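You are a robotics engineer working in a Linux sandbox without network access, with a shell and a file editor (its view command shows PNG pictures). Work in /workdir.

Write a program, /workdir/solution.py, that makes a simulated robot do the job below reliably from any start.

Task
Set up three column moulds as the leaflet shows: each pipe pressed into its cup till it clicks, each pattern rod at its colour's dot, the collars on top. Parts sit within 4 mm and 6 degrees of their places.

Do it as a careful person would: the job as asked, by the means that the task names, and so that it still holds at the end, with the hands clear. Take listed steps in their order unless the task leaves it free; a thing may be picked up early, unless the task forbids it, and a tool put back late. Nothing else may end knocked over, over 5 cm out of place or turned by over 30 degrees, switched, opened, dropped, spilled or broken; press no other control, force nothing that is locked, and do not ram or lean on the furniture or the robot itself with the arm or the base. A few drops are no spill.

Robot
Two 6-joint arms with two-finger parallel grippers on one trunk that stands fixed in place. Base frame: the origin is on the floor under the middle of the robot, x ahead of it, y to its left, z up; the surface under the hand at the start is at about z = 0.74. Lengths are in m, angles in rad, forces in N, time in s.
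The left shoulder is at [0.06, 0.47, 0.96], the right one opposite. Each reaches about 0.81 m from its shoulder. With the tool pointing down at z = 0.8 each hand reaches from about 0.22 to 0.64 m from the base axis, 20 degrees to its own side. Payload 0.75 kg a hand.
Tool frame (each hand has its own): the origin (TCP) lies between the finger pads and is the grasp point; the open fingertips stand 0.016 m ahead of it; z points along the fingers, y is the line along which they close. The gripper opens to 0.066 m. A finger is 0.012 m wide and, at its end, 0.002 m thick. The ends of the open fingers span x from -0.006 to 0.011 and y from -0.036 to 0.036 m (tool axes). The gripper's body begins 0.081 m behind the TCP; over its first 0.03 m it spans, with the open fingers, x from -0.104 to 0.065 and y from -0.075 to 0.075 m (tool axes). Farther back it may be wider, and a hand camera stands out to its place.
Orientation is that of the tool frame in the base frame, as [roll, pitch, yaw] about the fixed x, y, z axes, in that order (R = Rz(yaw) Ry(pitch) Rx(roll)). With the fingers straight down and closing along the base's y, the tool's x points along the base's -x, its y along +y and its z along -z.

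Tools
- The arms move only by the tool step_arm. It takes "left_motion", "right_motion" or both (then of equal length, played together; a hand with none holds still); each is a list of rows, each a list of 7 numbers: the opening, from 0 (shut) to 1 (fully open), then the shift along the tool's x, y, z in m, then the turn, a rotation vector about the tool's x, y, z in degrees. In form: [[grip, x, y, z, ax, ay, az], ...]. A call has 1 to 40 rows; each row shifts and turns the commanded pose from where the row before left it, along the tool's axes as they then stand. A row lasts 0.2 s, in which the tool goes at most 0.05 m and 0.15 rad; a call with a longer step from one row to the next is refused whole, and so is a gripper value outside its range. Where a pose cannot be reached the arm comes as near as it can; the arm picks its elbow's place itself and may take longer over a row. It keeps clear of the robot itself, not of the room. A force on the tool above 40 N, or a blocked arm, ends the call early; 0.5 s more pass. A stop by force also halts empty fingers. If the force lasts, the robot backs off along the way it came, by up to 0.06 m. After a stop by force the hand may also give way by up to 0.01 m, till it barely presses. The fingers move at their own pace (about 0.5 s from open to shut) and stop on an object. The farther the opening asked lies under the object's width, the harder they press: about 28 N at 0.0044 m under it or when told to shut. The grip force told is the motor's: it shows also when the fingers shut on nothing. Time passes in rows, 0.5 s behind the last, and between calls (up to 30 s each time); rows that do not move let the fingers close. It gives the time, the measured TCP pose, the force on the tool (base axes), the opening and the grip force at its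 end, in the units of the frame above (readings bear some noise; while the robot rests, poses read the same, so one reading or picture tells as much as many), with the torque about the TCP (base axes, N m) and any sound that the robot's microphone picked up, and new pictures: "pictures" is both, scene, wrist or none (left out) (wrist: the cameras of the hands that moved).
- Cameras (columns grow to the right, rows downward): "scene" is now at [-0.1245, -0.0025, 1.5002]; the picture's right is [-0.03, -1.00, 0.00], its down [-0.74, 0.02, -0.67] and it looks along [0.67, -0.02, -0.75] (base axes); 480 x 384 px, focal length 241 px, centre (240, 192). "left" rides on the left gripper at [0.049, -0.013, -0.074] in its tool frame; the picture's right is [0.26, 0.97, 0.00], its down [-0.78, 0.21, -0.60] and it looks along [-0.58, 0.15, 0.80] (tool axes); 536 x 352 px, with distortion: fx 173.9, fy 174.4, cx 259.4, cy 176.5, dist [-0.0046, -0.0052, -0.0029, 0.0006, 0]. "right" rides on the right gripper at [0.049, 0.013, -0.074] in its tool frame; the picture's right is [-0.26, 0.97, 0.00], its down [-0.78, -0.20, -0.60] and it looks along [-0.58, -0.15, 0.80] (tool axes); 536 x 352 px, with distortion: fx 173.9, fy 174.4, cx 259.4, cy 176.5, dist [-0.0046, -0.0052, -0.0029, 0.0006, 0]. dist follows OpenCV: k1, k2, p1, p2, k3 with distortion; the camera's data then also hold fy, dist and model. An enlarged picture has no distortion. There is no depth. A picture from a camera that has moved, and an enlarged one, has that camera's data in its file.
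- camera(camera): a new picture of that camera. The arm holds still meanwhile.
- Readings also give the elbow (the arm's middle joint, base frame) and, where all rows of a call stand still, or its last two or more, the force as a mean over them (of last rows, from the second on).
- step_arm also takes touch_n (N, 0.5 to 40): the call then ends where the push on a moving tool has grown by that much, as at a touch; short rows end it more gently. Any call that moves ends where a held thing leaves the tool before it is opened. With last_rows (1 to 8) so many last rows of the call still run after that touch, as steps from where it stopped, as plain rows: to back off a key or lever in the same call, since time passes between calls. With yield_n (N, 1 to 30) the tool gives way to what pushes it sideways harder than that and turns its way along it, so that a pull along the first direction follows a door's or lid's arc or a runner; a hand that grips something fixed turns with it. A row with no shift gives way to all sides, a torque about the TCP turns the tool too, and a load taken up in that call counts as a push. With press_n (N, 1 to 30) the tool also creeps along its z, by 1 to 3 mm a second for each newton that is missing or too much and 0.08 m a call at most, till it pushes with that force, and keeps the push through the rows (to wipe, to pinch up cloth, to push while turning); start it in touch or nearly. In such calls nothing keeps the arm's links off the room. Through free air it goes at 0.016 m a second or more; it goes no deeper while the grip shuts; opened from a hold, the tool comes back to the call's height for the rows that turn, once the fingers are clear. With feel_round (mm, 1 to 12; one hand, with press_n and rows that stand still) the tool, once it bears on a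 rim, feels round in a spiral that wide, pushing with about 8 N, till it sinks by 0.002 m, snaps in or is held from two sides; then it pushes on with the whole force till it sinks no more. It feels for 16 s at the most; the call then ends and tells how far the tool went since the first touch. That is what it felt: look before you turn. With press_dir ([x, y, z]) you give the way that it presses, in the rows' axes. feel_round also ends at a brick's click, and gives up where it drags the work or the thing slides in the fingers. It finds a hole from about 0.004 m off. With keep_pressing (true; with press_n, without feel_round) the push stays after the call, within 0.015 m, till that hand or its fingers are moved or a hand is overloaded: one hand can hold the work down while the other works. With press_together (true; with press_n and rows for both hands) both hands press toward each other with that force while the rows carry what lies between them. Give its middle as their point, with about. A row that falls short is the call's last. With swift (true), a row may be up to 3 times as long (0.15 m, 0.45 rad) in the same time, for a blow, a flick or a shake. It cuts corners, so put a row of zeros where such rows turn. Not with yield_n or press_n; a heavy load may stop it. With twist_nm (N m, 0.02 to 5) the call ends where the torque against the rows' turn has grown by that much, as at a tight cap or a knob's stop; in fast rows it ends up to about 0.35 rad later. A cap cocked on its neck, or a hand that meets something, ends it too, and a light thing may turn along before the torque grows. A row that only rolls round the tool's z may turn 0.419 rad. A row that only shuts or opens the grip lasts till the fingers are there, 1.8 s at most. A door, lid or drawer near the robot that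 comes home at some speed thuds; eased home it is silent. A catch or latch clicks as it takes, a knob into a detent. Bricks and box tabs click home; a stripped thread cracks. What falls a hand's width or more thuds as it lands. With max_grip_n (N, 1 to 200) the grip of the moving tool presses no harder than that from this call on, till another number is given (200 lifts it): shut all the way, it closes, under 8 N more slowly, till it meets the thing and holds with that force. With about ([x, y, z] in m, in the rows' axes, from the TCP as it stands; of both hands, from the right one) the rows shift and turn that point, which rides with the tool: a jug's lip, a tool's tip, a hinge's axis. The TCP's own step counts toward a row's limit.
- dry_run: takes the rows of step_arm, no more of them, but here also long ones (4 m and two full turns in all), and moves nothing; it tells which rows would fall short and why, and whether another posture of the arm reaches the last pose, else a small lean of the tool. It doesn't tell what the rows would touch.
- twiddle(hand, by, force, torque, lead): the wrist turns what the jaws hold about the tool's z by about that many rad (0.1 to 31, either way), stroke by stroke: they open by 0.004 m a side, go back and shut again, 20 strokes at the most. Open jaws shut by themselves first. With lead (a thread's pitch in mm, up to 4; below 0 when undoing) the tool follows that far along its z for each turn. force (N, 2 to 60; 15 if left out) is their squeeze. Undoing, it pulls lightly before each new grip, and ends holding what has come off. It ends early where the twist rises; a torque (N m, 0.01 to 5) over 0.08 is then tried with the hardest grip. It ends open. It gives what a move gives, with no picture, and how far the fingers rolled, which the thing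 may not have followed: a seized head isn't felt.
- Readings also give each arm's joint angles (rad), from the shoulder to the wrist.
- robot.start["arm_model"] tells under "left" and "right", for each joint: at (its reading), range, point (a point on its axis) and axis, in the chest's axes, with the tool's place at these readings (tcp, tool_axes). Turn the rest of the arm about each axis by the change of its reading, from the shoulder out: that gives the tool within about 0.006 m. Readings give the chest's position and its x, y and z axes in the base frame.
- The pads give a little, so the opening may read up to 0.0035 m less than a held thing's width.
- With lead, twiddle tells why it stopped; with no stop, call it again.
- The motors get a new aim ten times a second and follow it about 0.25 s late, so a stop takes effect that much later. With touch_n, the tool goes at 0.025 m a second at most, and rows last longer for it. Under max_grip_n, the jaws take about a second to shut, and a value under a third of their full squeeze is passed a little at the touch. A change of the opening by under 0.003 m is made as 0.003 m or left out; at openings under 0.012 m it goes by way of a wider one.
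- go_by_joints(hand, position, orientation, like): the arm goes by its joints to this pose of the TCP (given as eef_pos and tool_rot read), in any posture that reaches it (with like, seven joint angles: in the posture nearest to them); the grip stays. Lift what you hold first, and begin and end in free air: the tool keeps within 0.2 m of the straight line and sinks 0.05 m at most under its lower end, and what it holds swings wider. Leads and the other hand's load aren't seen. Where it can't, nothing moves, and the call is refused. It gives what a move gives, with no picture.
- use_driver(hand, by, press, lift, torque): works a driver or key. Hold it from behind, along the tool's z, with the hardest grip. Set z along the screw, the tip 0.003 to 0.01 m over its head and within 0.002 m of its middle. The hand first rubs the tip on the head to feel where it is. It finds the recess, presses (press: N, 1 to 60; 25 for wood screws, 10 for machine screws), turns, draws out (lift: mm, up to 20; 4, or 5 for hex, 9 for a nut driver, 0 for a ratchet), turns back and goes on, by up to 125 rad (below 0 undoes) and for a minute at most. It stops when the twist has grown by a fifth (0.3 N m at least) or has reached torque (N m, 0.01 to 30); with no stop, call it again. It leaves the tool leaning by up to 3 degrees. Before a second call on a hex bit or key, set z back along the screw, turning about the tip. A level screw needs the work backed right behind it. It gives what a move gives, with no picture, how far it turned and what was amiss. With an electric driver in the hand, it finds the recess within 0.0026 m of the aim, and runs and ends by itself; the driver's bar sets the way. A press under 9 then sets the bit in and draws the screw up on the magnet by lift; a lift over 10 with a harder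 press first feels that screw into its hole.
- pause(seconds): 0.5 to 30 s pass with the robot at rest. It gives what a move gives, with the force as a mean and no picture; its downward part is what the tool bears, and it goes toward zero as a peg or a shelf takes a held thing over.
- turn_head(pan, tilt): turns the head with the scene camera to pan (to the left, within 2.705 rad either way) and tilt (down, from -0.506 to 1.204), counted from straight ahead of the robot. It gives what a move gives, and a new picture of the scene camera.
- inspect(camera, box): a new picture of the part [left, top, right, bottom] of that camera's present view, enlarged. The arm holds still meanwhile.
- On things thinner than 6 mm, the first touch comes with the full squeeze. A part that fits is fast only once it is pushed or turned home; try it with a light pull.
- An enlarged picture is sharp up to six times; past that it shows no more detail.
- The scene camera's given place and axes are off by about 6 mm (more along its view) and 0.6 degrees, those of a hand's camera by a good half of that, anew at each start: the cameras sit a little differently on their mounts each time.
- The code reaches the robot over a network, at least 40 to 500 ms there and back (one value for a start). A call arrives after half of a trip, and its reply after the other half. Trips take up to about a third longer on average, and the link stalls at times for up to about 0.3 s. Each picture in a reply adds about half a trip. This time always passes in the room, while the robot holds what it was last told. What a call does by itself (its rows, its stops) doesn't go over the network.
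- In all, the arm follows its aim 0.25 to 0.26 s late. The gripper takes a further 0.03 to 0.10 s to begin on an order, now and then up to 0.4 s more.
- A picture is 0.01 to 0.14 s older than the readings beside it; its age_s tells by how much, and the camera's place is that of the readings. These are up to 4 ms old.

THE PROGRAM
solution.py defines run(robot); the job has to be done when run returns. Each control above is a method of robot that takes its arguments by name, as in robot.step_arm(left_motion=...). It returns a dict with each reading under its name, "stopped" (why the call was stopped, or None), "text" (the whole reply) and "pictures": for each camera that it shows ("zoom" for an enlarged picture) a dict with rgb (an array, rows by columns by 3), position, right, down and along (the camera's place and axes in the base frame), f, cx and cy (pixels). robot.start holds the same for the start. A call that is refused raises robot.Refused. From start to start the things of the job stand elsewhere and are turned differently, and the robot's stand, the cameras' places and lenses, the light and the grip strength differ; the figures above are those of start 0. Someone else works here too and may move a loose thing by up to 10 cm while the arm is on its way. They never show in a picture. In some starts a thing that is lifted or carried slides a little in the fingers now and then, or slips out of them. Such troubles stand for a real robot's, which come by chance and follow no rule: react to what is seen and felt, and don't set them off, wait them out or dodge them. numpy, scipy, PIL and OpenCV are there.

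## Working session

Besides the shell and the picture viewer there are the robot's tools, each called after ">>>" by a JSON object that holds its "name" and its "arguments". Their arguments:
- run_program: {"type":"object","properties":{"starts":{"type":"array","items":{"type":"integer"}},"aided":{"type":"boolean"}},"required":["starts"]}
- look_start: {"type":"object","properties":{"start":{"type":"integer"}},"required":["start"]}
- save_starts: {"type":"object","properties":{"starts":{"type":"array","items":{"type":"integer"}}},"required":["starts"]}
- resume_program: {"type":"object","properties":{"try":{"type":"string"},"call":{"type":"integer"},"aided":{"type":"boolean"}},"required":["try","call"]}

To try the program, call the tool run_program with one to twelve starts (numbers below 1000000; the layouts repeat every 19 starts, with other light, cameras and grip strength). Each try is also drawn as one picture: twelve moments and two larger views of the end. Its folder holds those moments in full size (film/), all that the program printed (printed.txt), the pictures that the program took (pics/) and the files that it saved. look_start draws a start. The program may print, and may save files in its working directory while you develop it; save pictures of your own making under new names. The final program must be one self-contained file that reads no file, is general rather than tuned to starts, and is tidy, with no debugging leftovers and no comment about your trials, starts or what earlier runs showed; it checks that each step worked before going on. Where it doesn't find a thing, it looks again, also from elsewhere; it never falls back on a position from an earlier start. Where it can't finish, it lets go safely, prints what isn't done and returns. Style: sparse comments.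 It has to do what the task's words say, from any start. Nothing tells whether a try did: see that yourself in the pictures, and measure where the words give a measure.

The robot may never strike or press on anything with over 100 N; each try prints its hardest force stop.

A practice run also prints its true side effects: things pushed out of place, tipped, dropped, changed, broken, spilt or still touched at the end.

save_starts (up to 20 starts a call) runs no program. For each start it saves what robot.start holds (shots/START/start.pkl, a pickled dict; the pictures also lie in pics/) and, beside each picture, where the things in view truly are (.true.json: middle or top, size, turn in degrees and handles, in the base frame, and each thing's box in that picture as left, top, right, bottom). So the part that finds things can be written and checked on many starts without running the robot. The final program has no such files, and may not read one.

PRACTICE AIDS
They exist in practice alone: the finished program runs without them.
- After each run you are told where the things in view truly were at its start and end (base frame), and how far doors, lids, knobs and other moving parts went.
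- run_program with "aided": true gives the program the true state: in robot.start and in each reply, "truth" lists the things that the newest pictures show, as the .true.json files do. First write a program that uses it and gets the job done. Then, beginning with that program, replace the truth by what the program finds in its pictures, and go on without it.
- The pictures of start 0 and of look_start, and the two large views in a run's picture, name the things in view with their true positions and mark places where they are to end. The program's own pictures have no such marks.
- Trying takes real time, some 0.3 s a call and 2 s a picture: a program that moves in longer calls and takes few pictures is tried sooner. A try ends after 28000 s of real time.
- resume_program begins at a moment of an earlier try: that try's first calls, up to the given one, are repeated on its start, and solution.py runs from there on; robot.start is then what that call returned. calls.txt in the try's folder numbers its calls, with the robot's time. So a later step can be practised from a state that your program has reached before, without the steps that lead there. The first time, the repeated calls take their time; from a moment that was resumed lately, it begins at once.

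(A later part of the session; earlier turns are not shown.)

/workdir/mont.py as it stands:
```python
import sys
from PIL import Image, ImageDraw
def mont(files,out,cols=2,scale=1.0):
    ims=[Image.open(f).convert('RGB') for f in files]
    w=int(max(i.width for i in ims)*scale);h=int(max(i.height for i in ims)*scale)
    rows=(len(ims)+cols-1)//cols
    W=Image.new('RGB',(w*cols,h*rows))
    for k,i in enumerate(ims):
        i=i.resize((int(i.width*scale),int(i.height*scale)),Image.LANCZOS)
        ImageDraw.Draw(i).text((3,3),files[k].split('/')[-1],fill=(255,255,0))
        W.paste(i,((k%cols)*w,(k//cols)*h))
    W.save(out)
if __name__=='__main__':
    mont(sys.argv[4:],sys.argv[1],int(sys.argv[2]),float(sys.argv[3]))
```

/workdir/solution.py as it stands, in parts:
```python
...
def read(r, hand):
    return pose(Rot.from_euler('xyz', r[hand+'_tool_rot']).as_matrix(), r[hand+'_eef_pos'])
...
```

View /workdir/m.png

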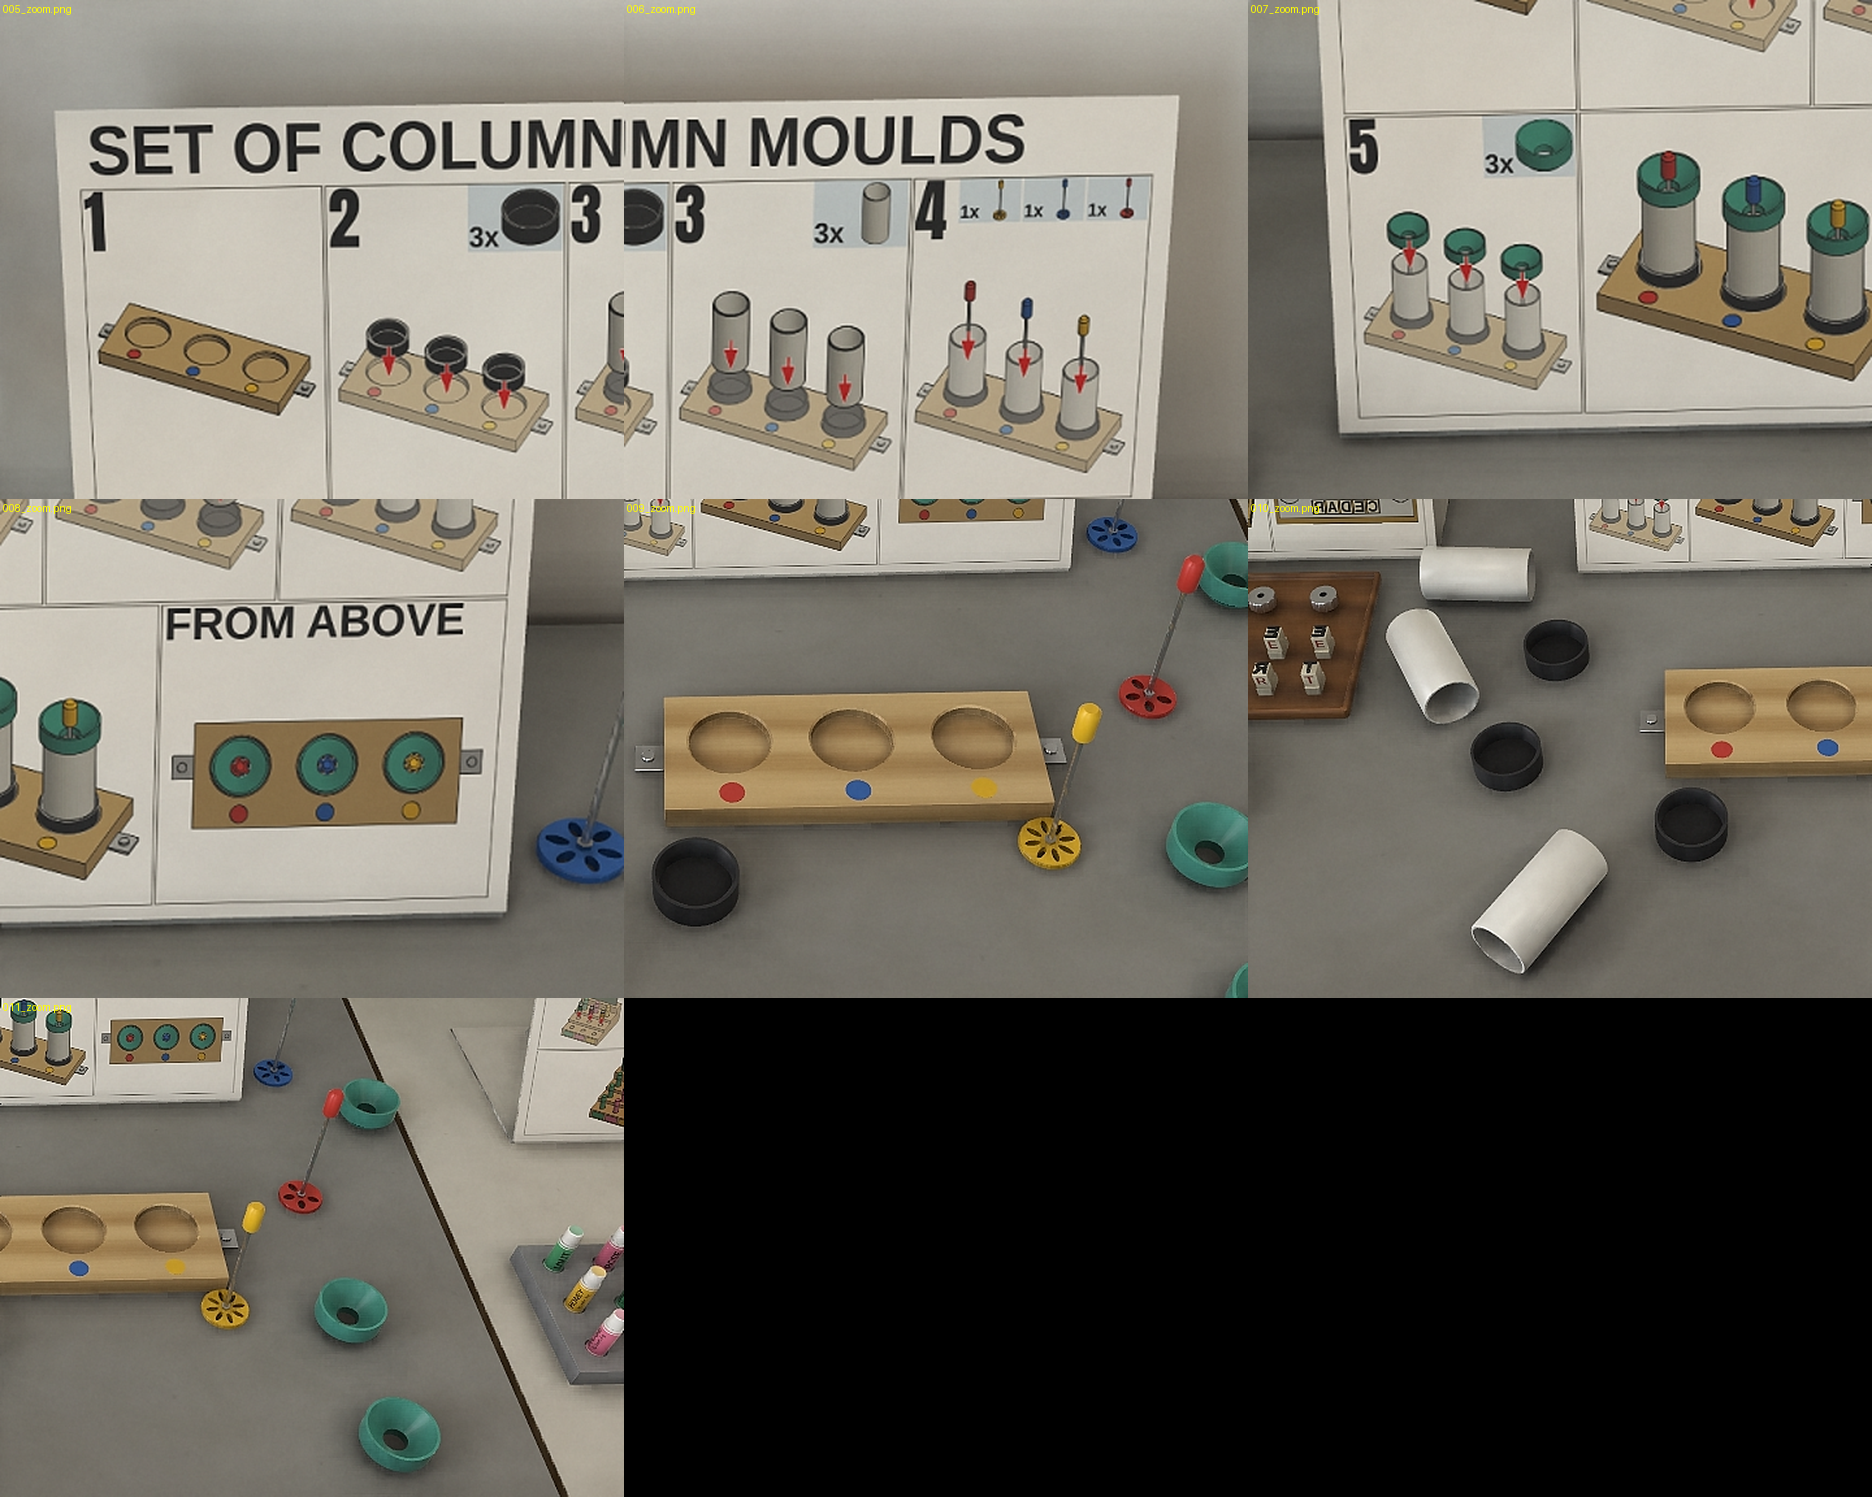

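```bash
cd /workdir && python3 mont.py m.png 3 1.1 runs/004_start0/pics/{049,060,068,071,087}_right.png runs/004_start0/pics/088_zoom.png runs/004_start0/pics/{097,111,115}_left.png && cat lay2.py && python3 lay2.py | head -30
```

```text
import json,pickle,numpy as np,cv2
for s in range(19):
    d=pickle.load(open(f'shots/{s}/start.pkl','rb'))
    h=None
    for c in ['scene','left','right']:
        for t in json.load(open(f'shots/{s}/pics/000_{c}.true.json'))['things']:
            if t['name']=='brass letter holder': h=(t['centre'],t['yaw'])
    p=d['pictures']['scene']
    # top view
    xs=np.arange(0.85,0.15,-0.002); ys=np.arange(0.5,-0.75,-0.002)
    X,Y=np.meshgrid(xs,ys,indexing='ij')
    P=np.stack([X,Y,np.full_like(X,0.758)],-1)-p['position']
    z=P@p['along']; u=p['cx']+p['f']*(P@p['right'])/z; v=p['cy']+p['f']*(P@p['down'])/z
    im=cv2.remap(p['rgb'],u.astype('f4'),v.astype('f4'),cv2.INTER_LINEAR)
    hsv=cv2.cvtColor(im,cv2.COLOR_RGB2HSV)
    m=((hsv[...,0]>8)&(hsv[...,0]<28)&(hsv[...,1]>80)&(hsv[...,2]>70)).astype('u1')
    n,l,st,c=cv2.connectedComponentsWithStats(m)
    out=[]
    for i in range(1,n):
        if st[i,4]>2000 and -0.45<ys[int(c[i,0])]<0.15: out.append((round(xs[st[i,1]],3),round(xs[st[i,1]+st[i,3]-1],3),round(ys[st[i,0]],3),round(ys[st[i,0]+st[i,2]-1],3)))
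    print(s,h,[tuple(map(float,o)) for o in out])
0 ([0.453, 0.45, 0.76], -90.0) [(0.576, 0.408, 0.014, -0.272)]
1 ([0.453, 0.55, 0.76], -90.0) [(0.59, 0.46, 0.126, -0.152)]
2 None [(0.562, 0.446, 0.014, -0.26)]
3 None [(0.562, 0.432, -0.032, -0.312)]
4 None [(0.56, 0.386, 0.11, -0.174)]
5 ([0.453, 0.35, 0.76], -90.0) [(0.566, 0.448, -0.096, -0.37)]
6 ([0.453, 0.25, 0.76], -90.0) [(0.594, 0.46, -0.196, -0.484)]
7 ([0.453, 0.4, 0.76], -90.0) [(0.582, 0.454, -0.026, -0.308)]
8 ([0.503, 0.45, 0.76], -90.0) [(0.628, 0.492, 0.016, -0.256)]
9 ([0.453, 0.55, 0.76], -90.0) [(0.556, 0.43, 0.128, -0.148)]
10 ([0.453, 0.25, 0.76], -90.0) [(0.552, 0.418, -0.166, -0.452)]
11 ([0.453, 0.4, 0.76], -90.0) [(0.588, 0.454, -0.026, -0.31)]
12 ([0.503, 0.35, 0.76], -90.0) [(0.642, 0.438, -0.088, -0.372)]
13 ([0.453, 0.35, 0.76], -90.0) [(0.58, 0.45, -0.088, -0.37)]
14 ([0.453, 0.35, 0.76], -90.0) [(0.578, 0.452, -0.078, -0.358)]
15 ([0.453, 0.55, 0.76], -90.0) [(0.578, 0.394, 0.122, -0.17)]
16 ([0.453, 0.55, 0.76], -90.0) [(0.564, 0.434, 0.114, -0.168)]
17 ([0.453, 0.55, 0.76], -90.0) [(0.574, 0.416, 0.13, -0.152)]
18 None [(0.562, 0.442, 0.11, -0.162)]
```

View /workdir/m.png

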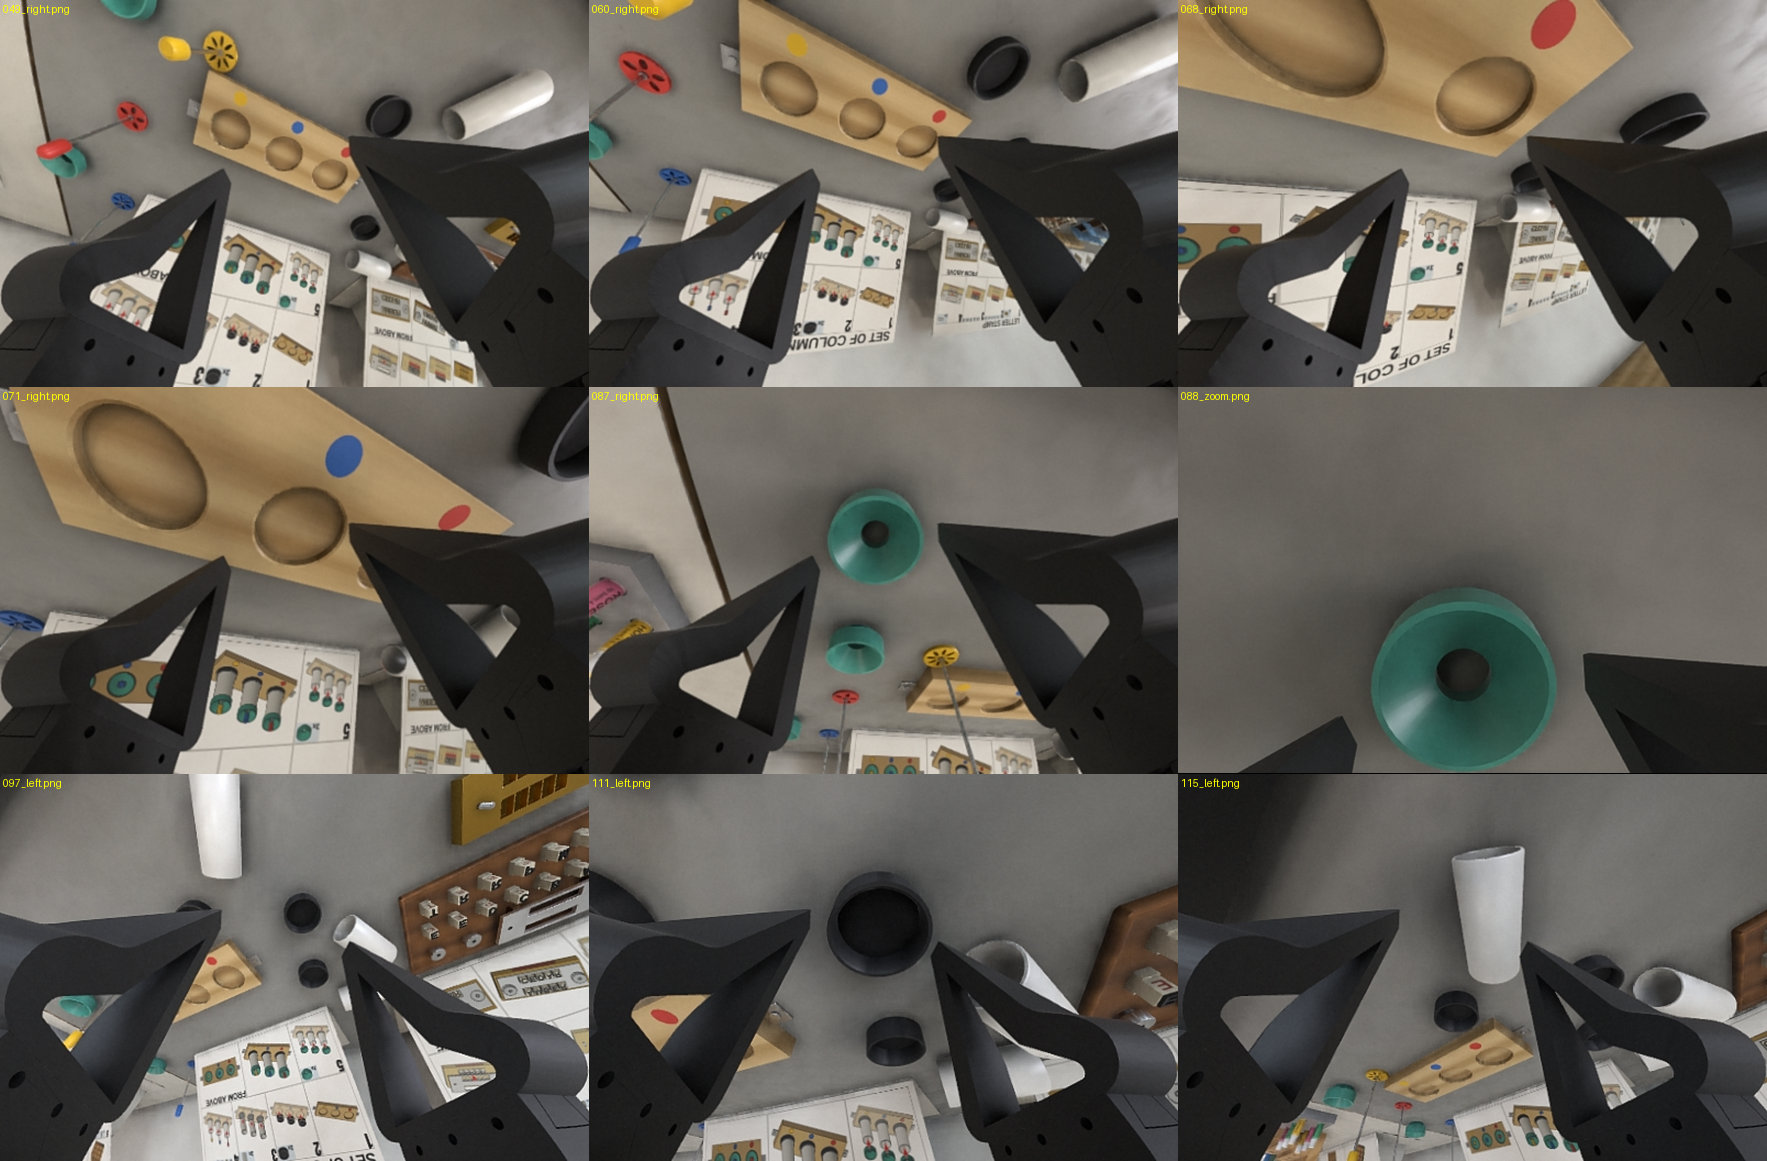

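```bash
cd /workdir && mkdir -p old && mv src/* old/ && sed -i 's#src/#old/#g' cal.py ba.py && cat > src/a_geometry.py <<'EOF'
"""Sets up three column moulds: cups into the board, pipes into the cups, rods by colour, collars on top."""
from itertools import product

import cv2
import numpy as np
from numpy.linalg import inv, norm
from scipy.spatial import ConvexHull
from scipy.spatial.transform import Rotation

MM, DEG = 1e-3, np.pi / 180
TABLE = 0.74


class Setback(Exception):
    """A step did not work out and has to be planned anew."""


# ---------------------------------------------------------------- geometry

def turn(axis, angle):
    angle = np.asarray(angle, float)
    i, j = (axis + 1) % 3, (axis + 2) % 3
    T = np.zeros(angle.shape + (4, 4))
    T[..., axis, axis] = T[..., 3, 3] = 1
    T[..., i, i] = T[..., j, j] = np.cos(angle)
    T[..., j, i] = np.sin(angle)
    T[..., i, j] = -np.sin(angle)
    return T


def shift(x=0.0, y=0.0, z=0.0):
    T = np.eye(4)
    T[:3, 3] = x, y, z
    return T


def twist(d):
    T = shift(*d[:3])
    T[:3, :3] = Rotation.from_rotvec(d[3:]).as_matrix()
    return T


def untwist(T):
    return np.r_[T[:3, 3], Rotation.from_matrix(T[:3, :3]).as_rotvec()]


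def adjoint(T):
    R = T[:3, :3]
    return np.block([[R, np.cross(T[:3, 3], R.T).T], [np.zeros((3, 3)), R]])


def carry(T, points):
    return points @ T[:3, :3].T + T[:3, 3]


def unit(v):
    return v / (norm(v, axis=-1, keepdims=True) + 1e-12)


def circle(count):
    a = (np.arange(count) + 0.5) * 2 * np.pi / count
    return np.c_[np.cos(a), np.sin(a), 0 * a]


class Solid:
    """A convex body, given by its corners."""

    def __init__(self, corners):
        self.corners = np.array(corners, float)
        self.planes = np.unique(ConvexHull(self.corners).equations.round(7), axis=0)

    def distance(self, points):
        return (self.planes[:, :3] @ points.T + self.planes[:, 3:]).max(0)

    def hides(self, eye, points, margin):
        near = self.planes[:, :3] @ eye[:, None] + self.planes[:, 3:] - margin
        far = self.planes[:, :3] @ points.T + self.planes[:, 3:] - margin
        crossing = near / np.where(near == far, 1e-12, near - far)
        enter = np.where(near > 0, np.where(far > 0, 2, crossing), 0).max(0)
        leave = np.where((near <= 0) & (far > 0), crossing, 1).min(0)
        return enter < leave


def loft(*sections):
    """A solid through rectangles (z, x range, y range) in mm."""
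    return Solid([(x * MM, y * MM, z * MM) for z, xs, ys in sections for x in xs for y in ys])


def block(xs, ys, zs):
    return loft(*[(z, xs, ys) for z in zs])


def drum(radius, low, high):
    return Solid(np.vstack([circle(16) * radius * 1.01 + [0, 0, z] for z in (low, high)]))


# ---------------------------------------------------------------- kinematics

AXES = (2, 1, 1, 2, 1, 2)
OFFSETS = ((0, 0, 0), (0, 0, 0), (0.0596, 0, 0.3), (0, 0, 0.3), (0, 0, 0), (0, 0, 0))
UPPER_ARM, FOREARM, HAND = np.hypot(0.0596, 0.3), 0.3, 0.2
KINK = np.arctan2(0.0596, 0.3)
LOW = np.array([-2.0, -1.5, 0.42, -2.9, 0.25, -2.95])
HIGH = np.array([2.0, 1.19, 2.75, 2.9, 2.1, 2.95])


def links(q):
    """The frames of the six joints and the tool, seen from the shoulder."""
    frames = [np.eye(4)]
    for axis, offset, angle in zip(AXES, OFFSETS, q):
        frames.append(frames[-1] @ shift(*offset) @ turn(axis, angle))
    return np.array(frames[1:] + [frames[-1] @ shift(z=HAND)])


def joint_motions(frames, point):
    """What each joint does to a point that rides with the tool: 6 x 6, shift over turn."""
    axes = frames[np.arange(6), :3, AXES]
    return np.vstack([np.cross(axes, point - frames[:6, :3, 3]).T, axes.T])


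def solve_joints(T):
    """Joint angles, elbow up, for tool poses seen from the shoulder; out of reach the arm is straight."""
    wrist = T[..., :3, 3] - HAND * T[..., :3, 2]
    out, up = np.hypot(wrist[..., 0], wrist[..., 1]), wrist[..., 2]
    bend = np.arccos(np.clip((out ** 2 + up ** 2 - UPPER_ARM ** 2 - FOREARM ** 2) / (2 * UPPER_ARM * FOREARM), -1, 1))
    pan = np.arctan2(wrist[..., 1], wrist[..., 0])
    lean = np.arctan2(out, up) - np.arctan2(FOREARM * np.sin(bend), UPPER_ARM + FOREARM * np.cos(bend))
    M = turn(1, -lean - bend) @ turn(2, -pan) @ T
    return np.stack([pan, lean - KINK, bend + KINK, np.arctan2(M[..., 1, 2], M[..., 0, 2]),
                     np.arccos(np.clip(M[..., 2, 2], -1, 1)), np.arctan2(M[..., 2, 1], -M[..., 2, 0])], -1)


def weight_torques(frames):
    elbow, wrist, tool = frames[2, :3, 3], frames[3, :3, 3], frames[6]
    masses = ((0.55 * elbow, 0.8, 2), (0.55 * wrist + 0.45 * elbow, 0.75, 3),
              (wrist + 0.09 * tool[:3, 2] - 0.012 * tool[:3, 0], 0.75, 6))
    return sum(-9.81 * mass * joint_motions(frames, at)[2] * (np.arange(6) < joints) for at, mass, joints in masses)
EOF
cat > src/z_dev.py <<'EOF'


import pickle as _pickle, time as _time, traceback as _tb
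_run = run
class _Log:
    def __init__(s, robot):
        s._r = robot; s.Refused = robot.Refused; s.start = robot.start; s._f = open('log.pkl', 'wb'); s._n = 0; s._t = _time.time()
        s._put('start', {}, robot.start)
    def _put(s, name, kw, r):
        if isinstance(r, dict):
            r = dict(r); r['pictures'] = {c: {k: (cv2.imencode('.png', v)[1] if k == 'rgb' else v) for k, v in p.items()} for c, p in (r.get('pictures') or {}).items()}
        _pickle.dump((name, kw, r, _time.time() - s._t), s._f); s._f.flush(); s._n += 1
    def __getattr__(s, name):
        def f(**kw):
            try: r = getattr(s._r, name)(**kw)
            except s.Refused as e:
                s._put(name, kw, str(e)); raise
            s._put(name, kw, r); return r
        return f
def run(robot):
    _run(_Log(robot))
EOF
cat > dev.py <<'EOF'
import pickle, glob, cv2, numpy as np, os
np.set_printoptions(precision=2, suppress=True, linewidth=170)
def load(run):
    L = []
    if not os.path.isdir(run): run = sorted(glob.glob(f'runs/{run}*'))[0]
    with open(run + '/log.pkl', 'rb') as f:
        while True:
            try: name, kw, r, t = pickle.load(f)
            except EOFError: break
            if isinstance(r, dict):
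                for p in r['pictures'].values(): p['rgb'] = cv2.imdecode(p['rgb'], cv2.IMREAD_COLOR)
            L.append((name, kw, r, t))
    return L
def source(pattern='[a-y]'):
    return '\n\n'.join(open(f).read() for f in sorted(glob.glob(f'src/{pattern}_*.py')))
def tile(ims, cols, out='m.png'):
    h = max(i.shape[0] for i in ims); w = max(i.shape[1] for i in ims)
    W = np.zeros((h * ((len(ims) + cols - 1) // cols), w * cols, 3), 'u1')
    for k, i in enumerate(ims): W[k // cols * h:k // cols * h + i.shape[0], k % cols * w:k % cols * w + i.shape[1]] = i
    cv2.imwrite(out, W[..., ::-1])
EOF
cat > old/exp4.py <<'EOF'
def run(robot):
    S={'left':1,'right':-1}
    def q_of(r,h): return np.delete(np.array(r[h+'_joint angles']),2)*[-S[h],1,1,-S[h],1,-S[h]]
    def tool(h,p,tilt,yaw=0):
        p=np.array(p)-[0.06,0.47*S[h],0.96]
        return solve_joints(shift(*p)@turn(2,np.arctan2(p[1],p[0])+yaw*DEG)@turn(1,np.pi-tilt*DEG))
    aim={h:q_of(robot.start,h) for h in S}
    def go(T,**kw):
        n=int(max(max(np.abs(q-aim[h]).max()/0.1,norm(untwist(inv(links(aim[h])[6])@links(q)[6])[3:])/0.11,norm(links(aim[h])[6][:3,3]-links(q)[6][:3,3])/0.033) for h,q in T.items()))+1
        M={}
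        for h,q in T.items():
            P=[links(aim[h]+(q-aim[h])*k/n)[6] for k in range(n+1)]
            M[h+'_motion']=[[1,*(untwist(inv(a)@b)/[1,1,1,DEG,DEG,DEG]).tolist()] for a,b in zip(P,P[1:])]+[[1,0,0,0,0,0,0]]
            aim[h]=q
        r=robot.step_arm(**M,**kw)
        print(n,[np.round((q_of(r,h)-q)*1e3).astype(int).tolist() for h,q in T.items()],r['stopped'])
    park={h:tool(h,[0.27,0.6*S[h],1.05],0) for h in S}
    go(park)
    r=robot.turn_head(pan=-0.2,tilt=0.88); cam=r['pictures']['scene']
    def zoom(P):
        d=np.array(P)-cam['position']; z=d@cam['along']; u=cam['cx']+cam['f']*(d@cam['right'])/z; v=cam['cy']+cam['f']*(d@cam['down'])/z
        return robot.inspect(camera='scene',box=[int(max(0,u.min())),int(max(0,v.min())),int(min(480,u.max())),int(min(384,v.max()))])
    for y0,y1 in ((-0.7,0.4),(-0.1,0.4),(-0.42,0.1),(-0.7,-0.2)):
        zoom([(x,y,z) for x in (0.25,0.8) for y in (y0,y1) for z in (0.74,0.8)])
    go({'left':tool('left',[0.40,0.2,1.0],0),'right':tool('right',[0.40,-0.3,1.0],0)},pictures='wrist')
    go({'left':tool('left',[0.52,0.2,1.0],10,20),'right':tool('right',[0.52,-0.3,1.0],10,-20)},pictures='wrist')
EOF
cat src/a_geometry.py old/exp4.py src/z_dev.py > solution.py && python3 -c "
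exec(open('src/a_geometry.py').read())
q=np.array([0.3,0.2,1.3,0.4,1.1,-0.5]); print(solve_joints(links(q)[6]), weight_torques(links(q)))
q=np.array([-0.881, 0.157, 1.449, 0.0, 1.555, -0.876]); print(links(q)[6][:3,3]+[0.06,0.47,0.96])
"
```

```text
[ 0.3  0.2  1.3  0.4  1.1 -0.5] [ 0.          6.06209579  3.81614761 -0.25447127  0.37865738  0.00978868]
[0.31563809 0.1601333  1.03647017]
```

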